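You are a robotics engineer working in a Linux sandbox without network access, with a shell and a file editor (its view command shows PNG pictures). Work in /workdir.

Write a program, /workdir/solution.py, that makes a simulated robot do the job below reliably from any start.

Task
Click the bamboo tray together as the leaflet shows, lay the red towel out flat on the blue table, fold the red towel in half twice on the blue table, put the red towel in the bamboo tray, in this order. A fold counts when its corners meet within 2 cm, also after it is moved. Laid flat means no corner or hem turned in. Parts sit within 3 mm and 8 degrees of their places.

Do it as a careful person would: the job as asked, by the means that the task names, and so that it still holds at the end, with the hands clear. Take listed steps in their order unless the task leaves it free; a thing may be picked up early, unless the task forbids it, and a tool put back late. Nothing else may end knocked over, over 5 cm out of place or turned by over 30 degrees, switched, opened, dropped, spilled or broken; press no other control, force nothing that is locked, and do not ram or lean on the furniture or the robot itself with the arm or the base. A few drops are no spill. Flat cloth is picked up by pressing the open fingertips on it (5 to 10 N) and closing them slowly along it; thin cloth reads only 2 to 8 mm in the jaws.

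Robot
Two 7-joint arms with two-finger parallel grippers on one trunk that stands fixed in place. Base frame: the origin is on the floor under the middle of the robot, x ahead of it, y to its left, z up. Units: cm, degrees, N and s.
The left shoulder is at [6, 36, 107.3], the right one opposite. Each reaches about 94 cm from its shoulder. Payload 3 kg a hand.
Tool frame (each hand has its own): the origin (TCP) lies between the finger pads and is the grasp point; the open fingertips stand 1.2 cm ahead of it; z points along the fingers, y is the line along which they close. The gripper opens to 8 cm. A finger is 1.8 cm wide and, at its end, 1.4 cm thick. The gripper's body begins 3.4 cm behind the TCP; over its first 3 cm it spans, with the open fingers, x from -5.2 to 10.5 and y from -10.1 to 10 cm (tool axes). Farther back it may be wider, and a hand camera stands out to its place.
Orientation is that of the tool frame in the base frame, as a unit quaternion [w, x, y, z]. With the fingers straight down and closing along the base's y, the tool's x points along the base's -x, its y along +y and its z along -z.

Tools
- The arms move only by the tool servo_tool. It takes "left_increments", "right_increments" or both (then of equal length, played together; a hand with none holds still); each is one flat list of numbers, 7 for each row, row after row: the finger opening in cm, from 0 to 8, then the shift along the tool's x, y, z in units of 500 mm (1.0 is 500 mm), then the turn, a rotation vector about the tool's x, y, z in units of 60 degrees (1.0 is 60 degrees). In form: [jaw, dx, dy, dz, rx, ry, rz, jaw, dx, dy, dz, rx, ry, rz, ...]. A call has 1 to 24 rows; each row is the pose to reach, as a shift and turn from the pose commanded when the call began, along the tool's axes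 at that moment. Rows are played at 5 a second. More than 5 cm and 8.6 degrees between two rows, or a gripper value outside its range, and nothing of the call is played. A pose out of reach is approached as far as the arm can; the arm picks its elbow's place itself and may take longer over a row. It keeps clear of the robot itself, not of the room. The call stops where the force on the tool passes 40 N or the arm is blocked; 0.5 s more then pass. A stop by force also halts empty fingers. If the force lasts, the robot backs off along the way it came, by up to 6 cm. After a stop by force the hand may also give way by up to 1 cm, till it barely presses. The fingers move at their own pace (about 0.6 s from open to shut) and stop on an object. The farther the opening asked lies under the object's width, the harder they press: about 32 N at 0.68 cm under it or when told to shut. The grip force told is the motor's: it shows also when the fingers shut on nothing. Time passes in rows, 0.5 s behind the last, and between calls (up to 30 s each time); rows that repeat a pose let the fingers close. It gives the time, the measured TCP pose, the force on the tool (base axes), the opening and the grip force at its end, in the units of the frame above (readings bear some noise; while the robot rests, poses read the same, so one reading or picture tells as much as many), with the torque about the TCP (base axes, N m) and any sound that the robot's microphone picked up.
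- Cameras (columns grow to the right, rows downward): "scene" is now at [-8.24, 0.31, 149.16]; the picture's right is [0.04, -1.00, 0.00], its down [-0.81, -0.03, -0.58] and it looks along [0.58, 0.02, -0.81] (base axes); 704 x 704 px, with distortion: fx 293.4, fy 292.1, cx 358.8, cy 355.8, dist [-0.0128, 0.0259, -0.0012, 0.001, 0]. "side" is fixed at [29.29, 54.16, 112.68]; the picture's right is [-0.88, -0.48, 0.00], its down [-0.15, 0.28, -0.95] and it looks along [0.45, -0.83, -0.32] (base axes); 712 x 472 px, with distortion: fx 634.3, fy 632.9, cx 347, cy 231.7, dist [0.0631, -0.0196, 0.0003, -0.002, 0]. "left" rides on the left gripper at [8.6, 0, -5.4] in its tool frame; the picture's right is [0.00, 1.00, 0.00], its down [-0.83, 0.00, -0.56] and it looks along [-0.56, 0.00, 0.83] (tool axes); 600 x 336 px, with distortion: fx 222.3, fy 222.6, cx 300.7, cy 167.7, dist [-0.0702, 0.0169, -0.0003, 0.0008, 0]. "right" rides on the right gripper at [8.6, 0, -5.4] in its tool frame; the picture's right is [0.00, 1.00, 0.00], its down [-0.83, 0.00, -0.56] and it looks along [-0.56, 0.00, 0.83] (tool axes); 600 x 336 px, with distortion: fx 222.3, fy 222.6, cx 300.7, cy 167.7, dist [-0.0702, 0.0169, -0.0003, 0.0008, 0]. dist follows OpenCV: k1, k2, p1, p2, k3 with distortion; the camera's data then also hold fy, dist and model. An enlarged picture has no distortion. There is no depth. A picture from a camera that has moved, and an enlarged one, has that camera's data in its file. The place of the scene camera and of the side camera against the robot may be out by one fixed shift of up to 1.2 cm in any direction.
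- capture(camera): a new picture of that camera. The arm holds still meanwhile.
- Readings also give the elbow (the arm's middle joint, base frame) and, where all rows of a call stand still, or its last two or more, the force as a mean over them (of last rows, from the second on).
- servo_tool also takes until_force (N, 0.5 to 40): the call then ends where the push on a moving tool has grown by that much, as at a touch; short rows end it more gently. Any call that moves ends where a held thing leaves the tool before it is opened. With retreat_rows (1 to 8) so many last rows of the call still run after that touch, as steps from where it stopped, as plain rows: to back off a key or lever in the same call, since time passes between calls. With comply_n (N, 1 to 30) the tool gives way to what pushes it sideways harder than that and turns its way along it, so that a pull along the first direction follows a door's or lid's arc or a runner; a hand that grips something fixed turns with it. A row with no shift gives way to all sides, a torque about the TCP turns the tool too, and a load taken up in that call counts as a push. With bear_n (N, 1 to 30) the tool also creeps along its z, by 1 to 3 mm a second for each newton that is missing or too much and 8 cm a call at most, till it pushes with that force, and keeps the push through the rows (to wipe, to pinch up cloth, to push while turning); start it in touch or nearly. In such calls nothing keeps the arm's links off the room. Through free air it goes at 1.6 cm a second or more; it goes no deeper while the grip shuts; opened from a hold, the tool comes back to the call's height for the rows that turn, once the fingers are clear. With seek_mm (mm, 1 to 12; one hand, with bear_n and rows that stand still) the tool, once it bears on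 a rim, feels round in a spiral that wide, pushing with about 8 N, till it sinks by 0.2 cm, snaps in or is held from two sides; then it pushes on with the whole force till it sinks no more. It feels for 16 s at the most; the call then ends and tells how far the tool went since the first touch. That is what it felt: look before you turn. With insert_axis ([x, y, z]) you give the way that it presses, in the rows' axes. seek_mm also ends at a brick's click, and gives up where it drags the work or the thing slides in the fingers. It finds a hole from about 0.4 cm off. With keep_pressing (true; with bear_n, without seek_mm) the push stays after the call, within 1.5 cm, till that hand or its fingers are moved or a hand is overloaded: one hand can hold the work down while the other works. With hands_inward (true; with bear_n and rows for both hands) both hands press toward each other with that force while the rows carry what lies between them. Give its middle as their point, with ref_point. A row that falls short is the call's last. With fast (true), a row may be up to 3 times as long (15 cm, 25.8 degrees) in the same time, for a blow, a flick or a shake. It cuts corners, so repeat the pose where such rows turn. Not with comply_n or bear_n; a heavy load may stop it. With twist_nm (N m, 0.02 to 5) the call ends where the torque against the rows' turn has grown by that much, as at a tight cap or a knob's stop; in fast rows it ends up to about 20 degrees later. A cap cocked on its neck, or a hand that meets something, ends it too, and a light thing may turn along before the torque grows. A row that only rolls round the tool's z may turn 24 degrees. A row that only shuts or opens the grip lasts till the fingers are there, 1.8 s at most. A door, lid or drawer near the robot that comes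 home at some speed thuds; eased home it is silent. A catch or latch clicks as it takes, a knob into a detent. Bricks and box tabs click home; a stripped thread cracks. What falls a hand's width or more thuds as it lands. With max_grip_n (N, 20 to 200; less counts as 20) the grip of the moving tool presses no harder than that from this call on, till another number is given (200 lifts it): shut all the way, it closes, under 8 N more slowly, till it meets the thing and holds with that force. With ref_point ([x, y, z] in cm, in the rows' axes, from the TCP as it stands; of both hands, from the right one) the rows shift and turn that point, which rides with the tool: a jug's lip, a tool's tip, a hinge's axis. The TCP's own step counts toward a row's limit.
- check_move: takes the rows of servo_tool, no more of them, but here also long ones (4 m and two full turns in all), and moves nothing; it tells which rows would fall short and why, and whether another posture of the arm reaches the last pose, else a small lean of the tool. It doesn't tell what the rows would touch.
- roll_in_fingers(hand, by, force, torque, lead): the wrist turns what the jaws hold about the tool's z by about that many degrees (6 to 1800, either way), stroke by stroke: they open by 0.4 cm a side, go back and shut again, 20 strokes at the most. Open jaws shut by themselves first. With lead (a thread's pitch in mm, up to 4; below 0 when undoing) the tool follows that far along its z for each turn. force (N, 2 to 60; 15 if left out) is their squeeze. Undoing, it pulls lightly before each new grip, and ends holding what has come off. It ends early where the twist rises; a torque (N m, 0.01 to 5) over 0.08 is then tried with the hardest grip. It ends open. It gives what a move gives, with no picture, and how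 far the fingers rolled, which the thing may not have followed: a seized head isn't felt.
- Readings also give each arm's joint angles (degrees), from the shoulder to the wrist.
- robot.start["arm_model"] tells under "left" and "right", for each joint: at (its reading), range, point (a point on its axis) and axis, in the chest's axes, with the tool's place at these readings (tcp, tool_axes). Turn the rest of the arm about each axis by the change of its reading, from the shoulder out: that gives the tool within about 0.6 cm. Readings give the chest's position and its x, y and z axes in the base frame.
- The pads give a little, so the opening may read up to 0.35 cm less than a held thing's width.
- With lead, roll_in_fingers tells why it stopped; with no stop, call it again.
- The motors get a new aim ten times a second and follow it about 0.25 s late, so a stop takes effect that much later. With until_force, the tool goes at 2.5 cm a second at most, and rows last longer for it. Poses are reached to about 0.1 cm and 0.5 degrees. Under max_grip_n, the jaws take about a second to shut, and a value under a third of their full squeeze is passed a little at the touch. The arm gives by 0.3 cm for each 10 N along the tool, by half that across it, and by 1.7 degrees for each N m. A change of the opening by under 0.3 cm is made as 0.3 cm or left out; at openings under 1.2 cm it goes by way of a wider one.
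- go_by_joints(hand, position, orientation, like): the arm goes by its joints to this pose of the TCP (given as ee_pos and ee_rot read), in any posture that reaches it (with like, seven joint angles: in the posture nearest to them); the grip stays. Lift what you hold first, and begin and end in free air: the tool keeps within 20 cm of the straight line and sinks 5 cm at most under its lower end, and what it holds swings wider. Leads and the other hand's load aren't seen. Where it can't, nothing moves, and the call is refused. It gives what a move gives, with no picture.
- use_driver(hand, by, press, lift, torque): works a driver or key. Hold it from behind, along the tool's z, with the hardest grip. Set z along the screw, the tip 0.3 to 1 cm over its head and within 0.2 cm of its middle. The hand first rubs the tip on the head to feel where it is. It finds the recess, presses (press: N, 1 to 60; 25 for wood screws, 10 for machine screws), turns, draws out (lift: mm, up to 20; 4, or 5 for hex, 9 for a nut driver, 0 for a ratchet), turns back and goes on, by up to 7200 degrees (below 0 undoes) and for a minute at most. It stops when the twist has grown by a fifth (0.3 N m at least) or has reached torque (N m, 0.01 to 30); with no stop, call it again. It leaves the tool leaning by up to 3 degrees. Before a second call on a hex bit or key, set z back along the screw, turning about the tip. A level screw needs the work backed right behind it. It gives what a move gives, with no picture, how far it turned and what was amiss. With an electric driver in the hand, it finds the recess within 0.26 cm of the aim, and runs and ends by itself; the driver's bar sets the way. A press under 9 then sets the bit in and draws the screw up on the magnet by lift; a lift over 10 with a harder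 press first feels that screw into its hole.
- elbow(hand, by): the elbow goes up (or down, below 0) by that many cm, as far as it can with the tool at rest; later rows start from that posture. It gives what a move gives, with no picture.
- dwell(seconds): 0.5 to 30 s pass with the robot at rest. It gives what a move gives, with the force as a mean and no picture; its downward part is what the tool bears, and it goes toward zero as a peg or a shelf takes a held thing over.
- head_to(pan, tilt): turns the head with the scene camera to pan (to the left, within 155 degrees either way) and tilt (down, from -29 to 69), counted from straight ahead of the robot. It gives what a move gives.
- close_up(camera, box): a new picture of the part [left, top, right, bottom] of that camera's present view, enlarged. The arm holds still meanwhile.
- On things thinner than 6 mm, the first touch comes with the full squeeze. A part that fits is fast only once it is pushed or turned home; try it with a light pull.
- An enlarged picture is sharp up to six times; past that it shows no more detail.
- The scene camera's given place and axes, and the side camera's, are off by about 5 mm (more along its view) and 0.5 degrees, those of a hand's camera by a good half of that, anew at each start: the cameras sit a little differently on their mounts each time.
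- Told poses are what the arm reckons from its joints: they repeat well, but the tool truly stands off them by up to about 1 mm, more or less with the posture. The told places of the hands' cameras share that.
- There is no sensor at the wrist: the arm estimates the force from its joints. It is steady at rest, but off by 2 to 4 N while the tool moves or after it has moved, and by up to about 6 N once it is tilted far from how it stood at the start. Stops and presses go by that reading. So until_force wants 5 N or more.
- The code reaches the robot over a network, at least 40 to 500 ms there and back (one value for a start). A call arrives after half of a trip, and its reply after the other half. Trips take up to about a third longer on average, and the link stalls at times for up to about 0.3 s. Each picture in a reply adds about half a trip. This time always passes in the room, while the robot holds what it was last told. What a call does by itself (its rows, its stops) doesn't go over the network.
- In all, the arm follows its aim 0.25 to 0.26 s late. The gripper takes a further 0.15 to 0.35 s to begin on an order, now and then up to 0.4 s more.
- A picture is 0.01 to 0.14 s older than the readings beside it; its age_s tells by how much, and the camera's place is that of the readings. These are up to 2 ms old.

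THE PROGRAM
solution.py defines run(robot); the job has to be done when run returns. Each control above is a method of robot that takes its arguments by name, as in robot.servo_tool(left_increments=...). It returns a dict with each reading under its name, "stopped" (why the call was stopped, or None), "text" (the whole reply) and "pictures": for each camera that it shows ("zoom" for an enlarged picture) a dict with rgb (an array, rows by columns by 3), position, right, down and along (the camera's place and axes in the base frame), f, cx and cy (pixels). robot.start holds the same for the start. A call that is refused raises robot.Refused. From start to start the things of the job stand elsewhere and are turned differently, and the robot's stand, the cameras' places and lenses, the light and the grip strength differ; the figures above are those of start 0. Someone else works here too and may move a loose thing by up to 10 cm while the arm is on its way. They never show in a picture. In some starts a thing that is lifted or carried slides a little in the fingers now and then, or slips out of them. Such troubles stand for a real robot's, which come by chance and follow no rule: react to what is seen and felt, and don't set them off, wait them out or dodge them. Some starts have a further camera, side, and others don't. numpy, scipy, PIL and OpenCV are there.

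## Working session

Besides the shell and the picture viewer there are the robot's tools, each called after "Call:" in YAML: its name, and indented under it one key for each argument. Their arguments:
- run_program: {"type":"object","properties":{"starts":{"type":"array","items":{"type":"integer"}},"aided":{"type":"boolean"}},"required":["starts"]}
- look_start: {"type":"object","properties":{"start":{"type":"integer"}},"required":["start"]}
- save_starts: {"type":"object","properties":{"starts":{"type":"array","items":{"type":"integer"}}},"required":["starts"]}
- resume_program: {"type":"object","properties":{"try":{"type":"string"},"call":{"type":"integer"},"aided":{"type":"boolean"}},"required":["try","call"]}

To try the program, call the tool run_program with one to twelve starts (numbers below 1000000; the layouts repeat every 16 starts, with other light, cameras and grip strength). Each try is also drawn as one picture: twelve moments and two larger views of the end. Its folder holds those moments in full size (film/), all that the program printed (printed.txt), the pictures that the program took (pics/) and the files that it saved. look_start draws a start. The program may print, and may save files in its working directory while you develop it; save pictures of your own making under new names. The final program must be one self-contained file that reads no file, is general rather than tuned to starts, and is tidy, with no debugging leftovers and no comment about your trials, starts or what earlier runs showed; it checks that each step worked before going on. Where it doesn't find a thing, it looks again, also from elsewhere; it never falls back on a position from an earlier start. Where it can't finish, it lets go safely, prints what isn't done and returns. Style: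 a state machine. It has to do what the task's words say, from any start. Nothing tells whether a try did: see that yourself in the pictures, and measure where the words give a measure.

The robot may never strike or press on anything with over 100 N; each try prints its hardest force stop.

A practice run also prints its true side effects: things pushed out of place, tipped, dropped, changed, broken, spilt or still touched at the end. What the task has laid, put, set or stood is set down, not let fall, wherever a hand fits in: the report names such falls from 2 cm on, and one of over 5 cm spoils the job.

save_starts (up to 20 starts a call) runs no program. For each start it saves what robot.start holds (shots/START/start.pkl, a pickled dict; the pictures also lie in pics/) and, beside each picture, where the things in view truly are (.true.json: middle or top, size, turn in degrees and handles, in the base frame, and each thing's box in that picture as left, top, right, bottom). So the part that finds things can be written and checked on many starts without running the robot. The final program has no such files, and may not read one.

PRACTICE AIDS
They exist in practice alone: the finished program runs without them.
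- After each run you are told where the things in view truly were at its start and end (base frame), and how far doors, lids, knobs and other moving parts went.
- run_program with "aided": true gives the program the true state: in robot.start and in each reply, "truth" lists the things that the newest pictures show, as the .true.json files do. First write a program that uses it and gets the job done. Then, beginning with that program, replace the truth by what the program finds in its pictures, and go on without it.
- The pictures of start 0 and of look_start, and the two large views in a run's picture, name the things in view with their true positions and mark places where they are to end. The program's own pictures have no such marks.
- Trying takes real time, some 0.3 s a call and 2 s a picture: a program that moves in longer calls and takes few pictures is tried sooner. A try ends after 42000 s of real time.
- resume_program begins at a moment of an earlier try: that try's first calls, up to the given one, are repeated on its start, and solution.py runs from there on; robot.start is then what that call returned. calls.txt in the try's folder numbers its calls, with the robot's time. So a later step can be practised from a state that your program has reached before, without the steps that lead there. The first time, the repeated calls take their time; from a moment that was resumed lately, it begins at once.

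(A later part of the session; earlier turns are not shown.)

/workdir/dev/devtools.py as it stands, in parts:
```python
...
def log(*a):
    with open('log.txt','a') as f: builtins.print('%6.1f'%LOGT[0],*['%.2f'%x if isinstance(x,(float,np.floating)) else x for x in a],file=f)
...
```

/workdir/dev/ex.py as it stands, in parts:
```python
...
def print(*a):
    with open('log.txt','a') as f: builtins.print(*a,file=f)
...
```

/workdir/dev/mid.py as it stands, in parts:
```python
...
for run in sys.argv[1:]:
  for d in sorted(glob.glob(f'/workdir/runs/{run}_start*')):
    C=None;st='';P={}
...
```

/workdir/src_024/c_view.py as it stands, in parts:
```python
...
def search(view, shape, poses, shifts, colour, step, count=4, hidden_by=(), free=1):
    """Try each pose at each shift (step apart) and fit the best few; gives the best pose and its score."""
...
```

```bash
cd /workdir/dev; cat gaps.py; python3 gaps.py 027 256 257 261 262 269 | cut -c1-200
```

```text
"""gaps.py run starts: true corners relative to the first, through the folds"""
import sys,re,glob,numpy as np
np.set_printoptions(precision=1,suppress=True,linewidth=200,floatmode='fixed')
for s in sys.argv[2:]:
    print('##',s)
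    for l in open(f'/workdir/runs/{sys.argv[1]}_start{s}/log.txt'):
        w=l[7:].split()
        if not w: continue
        if w[0]=='==' and w[1] in('fold','fold_again','stow'): print(w[1])
        if w[0]=='crease': print('  ',l[7:].strip())
        m=re.search(r'\[((?:-?[\d.]+, ){11}-?[\d.]+)\].*GAPS (.*)',l)
        if m:
            C=np.array(eval(m[1])).reshape(4,3); g=[x for x in eval(m[2]) if x<8]
            if len(g)==6: print('  %-5s'%w[0],w[1] if w[0] in('peek','out','FINAL') else '  ',C[0],*(C[1:]-C[0]),max(g))
            elif len(g)==2: print('  %-5s'%w[0],w[1] if w[0] in('peek','out') else '  ',C[0],C[3]-C[0],C[1],C[2]-C[1])
## 256
fold
   crease Hold([66.85 21.69 74.95] way 1 span 31.5 (180, 180) lean [-19.  -0. -19.  -0.]) bow 0.62
fold
   crease Hold([67.11 21.92 74.95] way -1 span 31.0 (180, 180) lean [-19.   0. -19.   0.]) bow 0.82
fold
   crease Hold([66.74 22.54 74.95] way -2 span 30.8 (180, 180) lean [-19.   1. -19.   1.]) bow 0.64
  peek  53 [47.4 21.7 74.1] [1.6 1.0 0.1] [82.5 22.7 74.1] [ 1.8 -1.5  0.0]
  seen     [47.5 21.6 74.1] [1.6 1.0 0.1] [83.2 21.5 74.1] [ 1.3 -1.2  0.0]
  seen     [47.5 21.6 74.1] [1.6 1.0 0.1] [83.2 21.5 74.1] [ 1.3 -1.2  0.0]
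  seen     [47.5 21.6 74.1] [1.6 1.0 0.1] [83.2 21.5 74.1] [ 1.3 -1.2  0.0]
  seen     [43.6 21.9 73.5] [1.4 0.7 0.7] [79.0 19.7 74.1] [ 1.2 -1.3  0.0]
fold_again
  peek  60 [43.9 21.0 76.4] [ 0.8  1.1 -0.6] [78.4 20.1 74.1] [ 1.1 -1.1  0.1]
  out   61 [73.1 21.1 90.3] [ 0.3  1.1 -1.1] [49.1 21.7 74.3] [-1.0  0.1 -0.2]
  peek  62 [49.8 21.1 77.7] [-0.6  0.7 -3.4] [-1.6  0.8 -3.6] [ 0.7  1.1 -0.8] 4.0
  seen     [48.4 21.7 74.4] [ 0.8  0.1 -0.1] [-0.2  0.2 -0.3] [1.6 0.9 0.1] 2.0
  seen     [44.1 21.6 74.3] [ 0.7  0.1 -0.1] [-0.3  0.2 -0.4] [1.5 1.0 0.2] 2.1
stow
  seen     [44.1 21.6 74.3] [ 0.7  0.1 -0.1] [-0.3  0.2 -0.4] [1.5 1.0 0.2] 2.1
stow
  peek  70 [44.2 20.9 76.5] [ 0.5  0.2 -0.6] [ 0.0  0.2 -0.2] [ 1.0  1.1 -0.8] 1.7
  peek  71 [ 53.8 -12.0  79.3] [ 0.1  0.2 -0.6] [-0.2  0.2  0.0] [ 0.4  1.1 -1.1] 1.6
  seen     [ 50.7 -11.7  75.0] [-0.1  0.1 -0.1] [-1.4 -0.1 -0.3] [1.9 1.1 0.1] 3.5
  FINAL 73 [ 50.7 -11.7  75.0] [-0.1  0.1 -0.1] [-1.4 -0.1 -0.3] [1.9 1.1 0.1] 3.5
## 257
fold
   crease Hold([54.51 17.97 74.95] way -10 span 31.5 (180, 180) lean [-19.   3. -19.   3.]) bow 0.55
fold
   crease Hold([51.47 10.63 74.95] way 1 span 31.0 (180, 180) lean [-19.  -0. -19.  -0.]) bow 0.37
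  peek  41 [32.5 10.8 74.1] [0.8 0.9 0.0] [68.0  9.8 74.1] [0.7 0.3 0.2]
  seen     [32.6 11.0 74.1] [0.8 0.8 0.0] [68.2  9.9 74.1] [0.7 0.3 0.2]
  seen     [28.4 11.0 73.4] [0.6 0.8 0.7] [63.8 10.1 74.1] [0.6 0.5 0.2]
fold_again
  peek  44 [29.0 10.3 76.9] [ 0.1  0.8 -0.1] [62.9 10.4 74.1] [0.3 0.7 0.2]
  out   45 [59.0 10.3 90.5] [ 0.1  0.8 -0.2] [34.4 11.2 74.3] [ 0.1  0.7 -0.2]
  peek  46 [35.1 10.8 77.9] [-0.7  0.5 -3.7] [-0.5  1.1 -3.8] [ 0.2  0.7 -0.1] 4.0
  seen     [33.6 11.4 74.4] [ 0.9 -0.1 -0.2] [ 1.0  0.5 -0.3] [0.4 0.5 0.1] 1.2
  seen     [28.2 11.1 74.3] [ 0.9 -0.1 -0.1] [ 1.0  0.6 -0.3] [0.3 0.5 0.1] 1.2
stow
  seen     [28.2 11.1 74.3] [ 0.9 -0.1 -0.1] [ 1.0  0.6 -0.3] [0.3 0.5 0.1] 1.2
stow
  peek  54 [28.8 10.4 77.6] [ 0.6  0.1 -1.2] [ 0.6  0.7 -1.4] [0.2 0.4 0.0] 1.7
  seen     [45.0 16.5 76.4] [-0.4  0.7 -0.2] [-0.6  1.3 -0.4] [ 0.7  0.4 -0.1] 1.6
  peek  60 [46.3 16.6 76.5] [ 0.0  0.3 -0.1] [-0.1  0.9 -0.2] [0.2 0.9 0.0] 0.9
  peek  61 [ 49.9  13.2 125.0] [0.0 0.3 0.0] [-0.1  0.9 -0.2] [0.1 0.9 0.0] 0.9
  peek  62 [58.9 37.5 76.7] [ 0.8  0.0 -0.2] [ 1.2  0.1 -0.3] [ 1.0 -0.1  0.0] 1.2
  seen     [58.6 39.6 74.7] [ 0.5  0.0 -0.2] [ 0.9  0.7 -0.5] [0.9 0.0 0.1] 1.2
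## 261
fold
   crease Hold([56.83 14.64 74.95] way 1 span 31.5 (180, 180) lean [-19.  -0. -19.  -0.]) bow 0.74
  peek  50 [37.0 15.0 74.1] [1.1 0.4 0.1] [72.3 15.2 74.2] [ 0.8 -0.3  0.1]
  seen     [36.9 15.0 74.1] [1.1 0.4 0.1] [72.3 15.2 74.2] [ 0.8 -0.3  0.1]
  seen     [33.0 15.2 73.2] [0.9 0.3 0.9] [68.2 14.9 74.2] [ 0.8 -0.3  0.1]
fold_again
  peek  53 [33.5 14.5 76.5] [ 0.5  0.4 -0.3] [67.6 14.9 74.2] [ 0.7 -0.3  0.1]
  out   54 [63.4 14.7 90.7] [ 0.2  0.3 -0.6] [39.3 15.7 74.1] [-0.5 -0.2  0.0]
  peek  55 [39.6 15.0 78.0] [-0.4  0.7 -3.9] [-1.0  0.5 -3.9] [ 0.4  0.3 -0.4] 4.1
  seen     [37.7 15.4 74.3] [ 1.5  0.4 -0.1] [ 1.0  0.1 -0.2] [0.9 0.3 0.2] 1.6
  seen     [32.9 15.1 74.1] [1.4 0.4 0.0] [ 0.9  0.1 -0.1] [0.8 0.2 0.3] 1.5
stow
  seen     [32.9 15.1 74.1] [1.4 0.4 0.0] [ 0.9  0.1 -0.1] [0.8 0.2 0.3] 1.5
stow
  peek  63 [33.5 14.3 77.3] [ 0.9  0.6 -1.4] [ 0.6  0.3 -1.2] [ 0.5  0.2 -0.5] 1.8
  peek  64 [ 44.1 -18.1  80.4] [ 0.3  0.6 -1.5] [ 0.2  0.3 -1.2] [ 0.3  0.2 -0.6] 1.6
  seen     [ 39.3 -17.9  76.1] [ 1.2  0.6 -1.3] [ 1.0  0.4 -1.4] [ 1.1  0.3 -0.8] 1.9
  FINAL 66 [ 39.3 -17.9  76.1] [ 1.2  0.6 -1.3] [ 1.0  0.4 -1.4] [ 1.1  0.3 -0.8] 1.9
## 262
fold
   crease Hold([60.18 17.19 74.95] way 1 span 31.0 (180, 180) lean [-19.  -0. -19.  -0.]) bow 0.32
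  peek  63 [41.8 18.2 75.0] [ 1.0  0.2 -0.9] [76.8 18.6 75.3] [ 0.7 -0.4 -1.2]
  seen     [41.8 18.2 75.0] [ 1.0  0.2 -0.9] [76.8 18.6 75.2] [ 0.7 -0.4 -1.1]
  seen     [38.5 18.4 74.5] [ 1.1  0.1 -0.6] [73.7 17.6 75.0] [ 0.8 -0.5 -0.9]
fold_again
  peek  66 [38.6 17.8 76.6] [ 0.8  0.3 -1.1] [73.1 17.8 75.0] [ 0.8 -0.6 -0.9]
  out   67 [68.5 17.8 90.5] [ 0.2  0.4 -1.3] [44.0 18.5 74.1] [-1.1 -1.3  0.8]
  peek  68 [44.3 17.8 77.8] [-0.6  0.7 -3.7] [-1.7 -0.6 -2.7] [ 0.8  0.4 -1.1] 3.8
  seen     [43.2 18.5 75.1] [ 0.5  0.0 -1.0] [-0.7 -1.3 -0.7] [ 0.8  0.0 -0.8] 2.0
  seen     [39.2 18.6 74.9] [ 0.6  0.0 -0.8] [-0.7 -1.3 -0.5] [ 0.9  0.0 -0.6] 2.1
stow
  seen     [39.2 18.6 74.9] [ 0.6  0.0 -0.8] [-0.7 -1.3 -0.5] [ 0.9  0.0 -0.6] 2.1
stow
  peek  76 [38.8 18.0 76.7] [ 0.8  0.0 -1.2] [-0.2 -1.5 -0.2] [ 0.8  0.1 -1.0] 2.1
  peek  77 [ 48.7 -14.5  79.6] [ 0.2  0.0 -1.3] [-0.2 -1.5  0.0] [ 0.2  0.2 -1.2] 2.1
  seen     [ 46.0 -14.2  75.7] [-0.7 -0.1 -1.0] [-1.7 -1.7 -0.1] [ 0.4  0.1 -0.9] 2.9
  FINAL 79 [ 46.0 -14.2  75.7] [-0.7 -0.1 -1.0] [-1.7 -1.7 -0.1] [ 0.4  0.1 -0.9] 2.9
## 269
fold
   crease Hold([61.14 12.4  74.95] way -2 span 31.3 (180, 180) lean [-19.   1. -19.   1.]) bow 1.05
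  peek  62 [42.2 18.9 74.3] [ 0.3 -0.9 -0.2] [77.0 19.1 74.2] [ 0.8 -1.0 -0.1]
  seen     [42.2 19.0 74.2] [ 0.3 -0.9 -0.1] [77.0 19.2 74.2] [ 0.8 -1.0 -0.1]
  seen     [39.1 19.2 74.0] [ 0.3 -0.8 -0.1] [73.9 18.3 74.2] [ 0.8 -1.0 -0.1]
fold_again
  peek  65 [38.9 18.5 76.4] [ 0.5 -0.6 -0.7] [73.2 18.3 74.2] [ 0.8 -1.0 -0.1]
  out   66 [68.7 18.7 90.2] [ 0.0 -0.6 -0.7] [44.3 18.2 74.3] [-1.1 -1.4  0.1]
  peek  67 [44.5 17.9 77.8] [-0.3  0.4 -3.4] [-1.5 -1.2 -3.3] [ 0.4 -0.7 -0.7] 3.8
  seen     [43.2 18.2 74.7] [ 1.0  0.1 -0.4] [-0.2 -1.4 -0.4] [ 0.4 -0.6 -0.4] 1.9
```

```bash
cd /workdir; grep -n -A14 "^def easiest" src_024/i_towel.py; grep -n -A10 "def draw_to_edge" src_024/i_towel.py; grep -A12 "== draw_to_edge" runs/027_start256/log.txt | cut -c1-420 | head -34; grep -B12 -A3 "do not get through" runs/027_start257/log.txt | cut -c1-480
```

```text
42:def easiest(hold):
43-    """A hold on the table that leans about the fingers' closing line, no more than the reach asks for."""
44-    side = toward(hold.way + hold.headings[0])
45-    return min((hold.at(z=LOW + abs(lean) / 65, lean=lean * side) for lean in (0, 8, -8, 15, -15, 21, -21)),
46-               key=lambda option: option.strain() + np.linalg.norm(option.lean) / 100)
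47-
48-
49-class Laundry(Workplace):
50-    """The states that lay the towel flat, fold it and put it in the tray."""
51-
52-    towel = None                # its outline at the last look
53-    folds = 0
54-    depths = None               # of the folded towel's sides, measured while all of it lay on the table
55-    tugs = 0                    # how often it was smoothed since it was laid down
56-    trailing = None             # the side of its outline that trailed when it was laid down
409:    def draw_to_edge(self):
410-        """Slide the folded towel till its front edge stands out over the table's."""
411-        left, right = self.front_edge()
412-        way, middle = bearing(left - right), (left + right) / 2
413-        inset = 4.6 if middle[0] > self.front - OVERHANG else self.depths.mean() - 4.6
414-        hold = easiest(Hold(middle + inset * toward(way - 90), way, np.linalg.norm(left - right) - 5, OUTWARD, 0 * X))
415-        self.tug(hold, hold.at(self.front - OVERHANG + inset, way=90))
416-        return self.judge_towel
417-
418-    def scoop(self):
419-        """Get a finger of each hand under the cloth that overhangs the table, and shut the other down on it."""
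 480.3 == draw_to_edge 4
 484.5      ! {'fast': True} ['the left forearm leant on something, up to 10 N', 'stopped in row 12 (right hand): the arm was blocked; the commanded pose is now the measured one'] [('left', array([4.54, 0.92])), ('right', array([4.66, 0.82]))] [('left', [52.29, 20.55, 85.74], [21, 12, -2, 139, 0, 29, -68]), ('right', [53.45, 1.3, 85.86], [66, 31, -29, 114, 21, 41, -69])]
 484.5 TROUBLE a hand was stopped on its way: stopped in row 12 (right hand): the arm was blocked; the commanded pose is now the measured one
 484.5 == recover 4
 485.9      ! {} ['the left forearm leant on something, up to 6 N'] [] 
 488.9 == clear_table 4
 488.9   tray in view 55 1.61 [-0.   -0.13  0.01] err [-0.03 -0.17 -0.07] yaw 0.4 tilt 0/0.0
 488.9   tray [ 59.96 -43.97  74.  ] -89.64 goal [ 59.85 -43.89  74.  ] True
 488.9   towel 56 0.51 [23.58 34.01 24.52 35.  ] [6.5  1.94 2.12 7.44] 0.85
 488.9    seen [48.1  21.75 50.1  -1.75 84.1  -2.75 83.1  21.75] true [47.5, 21.6, 74.1, 83.2, 21.5, 74.1, 84.5, 20.3, 74.1, 49.1, 22.6, 74.2] 76.30 0.52 GAPS [35.7, 37.0, 1.8, 1.9, 34.1, 35.5]
 488.9   front edge [47.48 22.75 74.  ] [48.82 -1.45 74.  ] depth [37.34 35.73] front 45.35
 488.9 == draw_to_edge 4
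 494.7      ! {'fast': True} ['the left forearm leant on something, up to 16 N', 'stopped in row 12 (right hand): the arm was blocked; the commanded pose is now the measured one'] [('left', array([4.2 , 0.63])), ('right', array([4.24, 1.11]))] [('left', [52.23, 20.46, 85.4], [14, 13, 4, 139, -2, 28, -67]), ('right', [53.12, 1.33, 85.44], [69, 32, -31, 114, 24, 42, -71])]
 494.7 TROUBLE a hand was stopped on its way: stopped in row 12 (right hand): the arm was blocked; the commanded pose is now the measured one
 494.7 == recover 4
 496.1      ! {} ['the left forearm leant on something, up to 6 N'] [] 
 499.1 == clear_table 4
 499.1   tray in view 57 1.61 [ 0.01 -0.13  0.01] err [-0.02 -0.17 -0.07] yaw 0.4 tilt 0/0.0
 499.1   tray [ 59.96 -43.97  74.  ] -89.64 goal [ 59.85 -43.89  74.  ] True
 499.1   towel 58 0.51 [23.58 34.01 24.52 35.  ] [6.38 1.88 2.19 7.38] 0.85
 499.1    seen [48.1  21.75 50.1  -1.75 84.1  -2.75 83.1  21.75] true [47.5, 21.6, 74.1, 83.2, 21.5, 74.1, 84.5, 20.3, 74.1, 49.1, 22.6, 74.2] 76.30 0.52 GAPS [35.7, 37.0, 1.8, 1.9, 34.1, 35.5]
 499.1   front edge [47.48 22.75 74.  ] [48.83 -1.45 74.  ] depth [37.34 35.73] front 45.35
 499.1 == draw_to_edge 4
 504.4      ! {'fast': True} ['the left forearm leant on something, up to 6 N'] [] 
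 510.4   tugged [(array([48.27, 20.49, 74.27]), array([ 2.2, -0.8, 12.2])), (array([48.25,  1.32, 74.26]), array([ 3.8, -1.6, 12. ]))]
 514.0   towel 59 0.50 [23.63 35.92 24.25 33.11] [8.   6.56 3.69 5.88] 1.21
 514.0    seen [45.85 22.75 43.35 -0.75 79.1  -4.25 78.85 20.  ] true [43.6, 21.9, 73.5, 79.0, 19.7, 74.1, 80.2, 18.4, 74.1, 45.0, 22.6, 74.2] 76.30 0.52 GAPS [35.5, 36.8, 1.8, 1.7, 34.1, 35.4]
 514.0   front edge [42.85 22.72 74.  ] [43.77 -1.26 74.  ] depth [37.34 35.73] front 45.35
 514.0 == fold_again 4
 521.3      ! joints [] [] [('left', [42.75, 20.37, 87.18], [32, -2, -8, 158, -137, 24, 67]), ('right', [42.72, 1.07, 87.16], [125, 47, -69, 148, -6, -6, -13])]
 526.5      ! joints [] [] [('left', [42.83, 20.42, 87.13], [32, -2, -8, 158, -137, 24, 67]), ('right', [42.8, 1.06, 87.15], [10, 17, 40, 138, -101, 42, 45])]
 532.6   clamped [(0.27, array([-0.8,  0.5,  6.9])), (0.31, array([3.1, 0.5, 4. ]))] [45.52 20.35 74.78]
 532.6    peek 60 [array([45.52, 20.35, 74.78]), array([45.54,  1.07, 74.8 ])] [43.9, 21.0, 76.4, 78.4, 20.1, 74.1, 79.5, 19.0, 74.2, 44.7, 22.1, 75.8] 76.80 0.50 GAPS [34.6, 35.7, 1.6, 1.5, 33.8, 35.0]
 543.2   out 61 2.60 [73.54 20.41 88.01] tail [47.96 22.2  74.  ] [47.71 -2.59 74.  ] [73.1, 21.1, 90.3, 49.1, 21.7, 74.3, 48.1, 21.8, 74.1, 73.4, 22.2, 89.2] 90.80 0.39 GAPS [28.9, 29.8, 1.0, 1.6, 28.5, 29.5]
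 471.3   tray in view 51 1.46 [-0.27  0.06 -0.83] err [-0.1   0.06 -0.07] yaw 0.2 tilt 0/0.0
 474.8   towel 52 0.25 [22.8  18.   25.51 17.43] [ 6.   10.5   2.44  1.56] 2.13
 474.8    seen [ 29.97  10.75  28.47 -12.    46.47 -12.25  47.22  13.25] true [28.2, 11.1, 74.3, 29.1, 11.0, 74.2, 29.2, 11.7, 74.0, 28.5, 11.6, 74.4] 77.30 0.26 GAPS [0.9, 1.2, 0.7, 0.6, 0.9, 0.8]
 474.8   front edge [28.61 12.25 74.  ] [ 28.19 -12.42  74.  ] depth [18.86 18.89] front 30.47
 474.8 == stow 4
 474.8   tray in view 53 1.65 [ 0.07  0.09 -0.06] err [-0.03  0.14 -0.07] yaw 0.1 tilt 0/0.0
 474.8   tray [ 49.94 -32.89  74.  ] 89.17 goal [ 50.   -32.58  74.  ] True
 482.8      ! joints [] [] [('left', [28.35, 9.92, 86.89], [52, -9, 2, 166, -93, 29, 51]), ('right', [28.34, -10.14, 86.95], [27, -10, 26, 167, -92, 25, 50])]
 483.8      ! joints [] [] [('left', [28.34, 9.93, 86.89], [52, -9, 2, 166, -93, 29, 51]), ('right', [28.32, -10.12, 86.95], [31, -10, 22, 167, -92, 25, 50])]
 490.0   clamped [(0.57, array([ 1.1,  2.2, 11.2])), (0.5, array([ 4. ,  0.9, 12.5]))] [30.71  9.84 74.92]
 490.0    peek 54 [array([30.71,  9.84, 74.92]), array([ 30.71, -10.08,  74.96])] [28.8, 10.4, 77.6, 29.4, 10.5, 76.4, 29.4, 11.1, 76.2, 29.0, 10.8, 77.6] 77.60 0.25 GAPS [1.3, 1.7, 0.6, 0.4, 1.3, 1.5]
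 499.7      ! {} ['left hand out of reach, approached as far as the arm can: row 6 (row 6: the arm would meet the other arm; shor'] [('left', array([16.41,  0.21])), ('right', array([15.76,  0.48]))] [('left', [55.91, -22.93, 90.33], [60, 47, -12, 77, -4, 48, -36]), ('right', [55.24, -43.0, 89.79], [-13, 5, 5, 148, 7, 12, -103])]
 499.7 TROUBLE the hands do not get through with the towel
 499.7 == recover 4
 520.0 == clear_table 4
 520.0   tray in view 55 1.65 [ 0.07  0.09 -0.08] err [-0.03  0.15 -0.07] yaw 0.1 tilt 0/0.0
```

```bash
cd /workdir/dev; cat > f2.py <<'E'
"""f2.py RUN...: error budget of the second fold and of stowing"""
import sys,re,glob,numpy as np
np.set_printoptions(precision=1,suppress=True,linewidth=200,floatmode='fixed',sign=' ')
def corners(l):
    m=re.search(r'\[((?:-?[\d.]+, ){11}-?[\d.]+)\]',l); return np.array(eval(m[1])).reshape(4,3) if m else None
def vec(s): return np.array([float(x) for x in s.replace(',',' ').split()])
for run in sys.argv[1:]:
  for d in sorted(glob.glob(f'/workdir/runs/{run}_start*'),key=lambda d:int(d.split('start')[1])%16):
    st=None; o=None; line=''; prev=None; top=None
    for l in open(d+'/log.txt'):
        w=l[7:].split()
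        if not w: continue
        if w[0]=='==': st=w[1]; n=0; continue
        C=corners(l)
        if w[0]=='variant': var=' '.join(w[1:])
        if st=='fold' and w[0]=='seen' and 'GAPS' in l and C is not None and n==0:
            n=1; P=sorted([(0,3),(1,2)],key=lambda p:C[p[0],0]); up=int(C[[3,2],2].sum()>C[[0,1],2].sum())
            line+='\n%s L%-2d f1 %s'%(d[-12:].replace('_start',' '),int(d.split('start')[1])%16,'ccw' if (up==1)==(P[0]==(0,3)) else 'cw ')+''.join(' %s'%((C[b]-C[a])*(1 if up else -1))[:2] for a,b in P)
        if st=='fold_again' and w[0]=='out':
            A=[vec(x) for x in re.findall(r'\[([^\],]*)\]',l)[:3]]; taken=float(w[2]); top=np.argsort(C[:,2])[2:]; bot=np.argsort(C[:,2])[:2]
            o=' | taken %.1f true %s tail err %s'%(taken,np.sort(np.linalg.norm((C[top]-A[0])[:,[0,2]],axis=1)),np.array([A[1][0]-C[bot,0].min(),A[1][1]-C[bot,1].max()]))
        if st=='fold_again' and w[0]=='peek' and o: tip=vec(re.search(r'array\(\[(.*?)\]',l)[1]); line+=o; o=None; n=1
        def rep(C): return 'mean %s in %s %s g%.1f'%((C[top].mean(0)-C[bot].mean(0))[:2],np.ptp(C[top],axis=0)[:2],np.ptp(C[bot],axis=0)[:2],max(np.linalg.norm(a-b) for a in C for b in C))
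        if st=='fold_again' and w[0]=='seen' and n==1 and C is not None: n=2; line+=' land %s\n        f2 %s'%(np.array([tip[0]-C[top,0].min(),C[top,1].max()-tip[1]]),rep(C))
        if w[0]=='FINAL' and C is not None and top is not None: line+=' | stow '+rep(C)+' dz %.1f'%np.ptp(C[:,2])
    print(line,end='')
print()
E
python3 f2.py 024 027; sed -n 1,200p ../src/b_shapes.py | grep -n -A22 "^SHAPES\|^TRAY" | head -60
```

```text
024 241 L1  f1 ccw [ 1.0  2.0] [ 1.2 -0.4] | taken 2.3 true [ 2.7  3.4] tail err [-0.3  0.2] land [ 3.8  1.9]
        f2 mean [ 0.1 -0.6] in [ 0.9  1.3] [ 0.3  0.1] g1.6
024 242 L2  f1 ccw [ 0.7  0.4] [ 0.7 -0.3] | taken 2.2 true [ 2.2  2.6] tail err [-0.3  0.1] land [ 3.2  1.9]
        f2 mean [ 0.7 -0.1] in [ 0.8  0.3] [ 0.2  0.0] g1.3 | stow mean [ 1.6 -0.1] in [ 1.3  0.4] [ 0.3  0.0] g2.5 dz 0.5
024 243 L3  f1 ccw [ 0.4  0.2] [ 0.3 -0.3] | taken 2.1 true [ 2.4  2.7] tail err [-0.2 -0.0] land [ 3.0  2.1]
        f2 mean [ 0.8 -0.1] in [ 0.5  0.2] [ 0.1  0.3] g1.3 | stow mean [ 1.4  0.1] in [ 1.0  0.3] [ 0.1  0.0] g2.1 dz 0.6
024 244 L4  f1 ccw [ 0.9  0.9] [ 0.8  0.2] | taken 1.8 true [ 2.0  2.4] tail err [-0.3 -0.5] land [ 2.4  2.1]
        f2 mean [ 1.4 -0.5] in [ 0.7  0.8] [ 0.3  0.4] g2.0
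024 246 L6  f1 cw  [-1.0 -0.2] [-1.9  0.0] | taken 1.9 true [ 0.7  2.3] tail err [-0.1  0.3] land [ 2.4  2.0]
        f2 mean [ 1.8  0.7] in [ 1.1  0.4] [ 1.6  1.1] g3.5
027 256 L0  f1 ccw [ 1.6  1.0] [ 1.3 -1.2] | taken 2.6 true [ 1.2  2.3] tail err [-0.1  0.4] land [ 2.9  2.2]
        f2 mean [ 0.5  0.3] in [ 1.6  0.9] [ 1.0  0.1] g2.0 | stow mean [ 1.7  0.6] in [ 1.9  1.1] [ 1.3  0.2] g3.5 dz 0.4
027 257 L1  f1 ccw [ 0.8  0.8] [ 0.7  0.3] | taken 1.8 true [ 2.4  2.6] tail err [-0.0  0.1] land [ 3.2  1.8]
        f2 mean [-0.8  0.0] in [ 0.4  0.5] [ 0.1  0.6] g1.2
027 261 L5  f1 ccw [ 1.1  0.4] [ 0.8 -0.3] | taken 2.0 true [ 2.1  2.8] tail err [-0.3  0.1] land [ 3.5  1.9]
        f2 mean [-0.8 -0.1] in [ 0.9  0.3] [ 0.5  0.3] g1.6 | stow mean [-0.6 -0.4] in [ 1.1  0.3] [ 0.2  0.2] g1.9 dz 1.4
027 262 L6  f1 cw  [-1.0 -0.2] [-0.7  0.4] | taken 2.0 true [ 1.1  2.4] tail err [ 0.2 -0.1] land [ 2.7  2.0]
        f2 mean [ 0.5  0.6] in [ 0.8  0.0] [ 1.2  1.3] g2.0 | stow mean [ 1.4  1.0] in [ 0.4  0.1] [ 1.0  1.6] g2.9 dz 1.0
027 269 L13 f1 cw  [-0.3  0.9] [-0.8  1.0] | taken 2.0 true [ 1.5  2.2] tail err [-0.0  0.1] land [ 2.7  1.8]
        f2 mean [-0.2  0.3] in [ 0.4  0.6] [ 1.2  1.5] g1.9
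92:TRAY_BODY = box((-16.4, 16.4), (-12.4, 12.4), (0, RIM))
93:TRAY_HOLLOWS = [box((-14.4, 14.4), (-11, 11), (RIM, 3)), box((14.75, 16.05), (-7.05, 7.05), (RIM, 3)),
94-                box((-16.05, -14.75), (-4.05, 4.05), (RIM, 3))]
95:TRAY = Shape([TRAY_BODY], TRAY_HOLLOWS, pitch=0.6)
96:TRAY_WITH_PINS = Shape([TRAY_BODY] + [post(x, y, 0.3, (RIM, RIM + 1), 8) for x in (6, -6) for y in (11.7, -11.7)],
97-                       TRAY_HOLLOWS)
98:TRAY_WALLS = Shape([box((x - 1, x + 1), (-12.4, 12.4), (0, RIM)) for x in (15.4, -15.4)]
99-                   + [box((-16.4, 16.4), (y - 0.7, y + 0.7), (0, RIM)) for y in (11.7, -11.7)]
100-                   + TRAY_WITH_PINS.prisms[1:], pitch=0.6)
101-BEHIND_LEAFLET = Shape([Prism([(0, -21, 0), (15.1, -21, 26.4), (20, -21, 26.4), (20, -21, 0)], 42 * Y)], pitch=1.0)
102-LEAFLET = Shape([Prism([(0, -21, 0.2), (15.1, -21, 26.4), (15.4, -21, 26.2), (0.3, -21, 0)], 42 * Y)], pitch=1.5)
103:SHAPES = {
104-    "board": Shape([rounded_board(14, 1.2, 5.2, 1.5)]),
105-    "block": Shape([box((-4, 4), (-0.6, 0.6), (0, 4.2))],
106-                   letters=[grid(np.linspace(-3, 3, 13), [0.6], z) for z in ((2.75, 3.35), (0.8, 1.6))]),
107-    "rail": Shape([box((-7.35, 7.35), (-0.7, 0.7), (2.5, 3.5)), post(-6, 0, 0.8, (0, 2.55)), post(6, 0, 0.8, (0, 2.55))]),
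108-}
```

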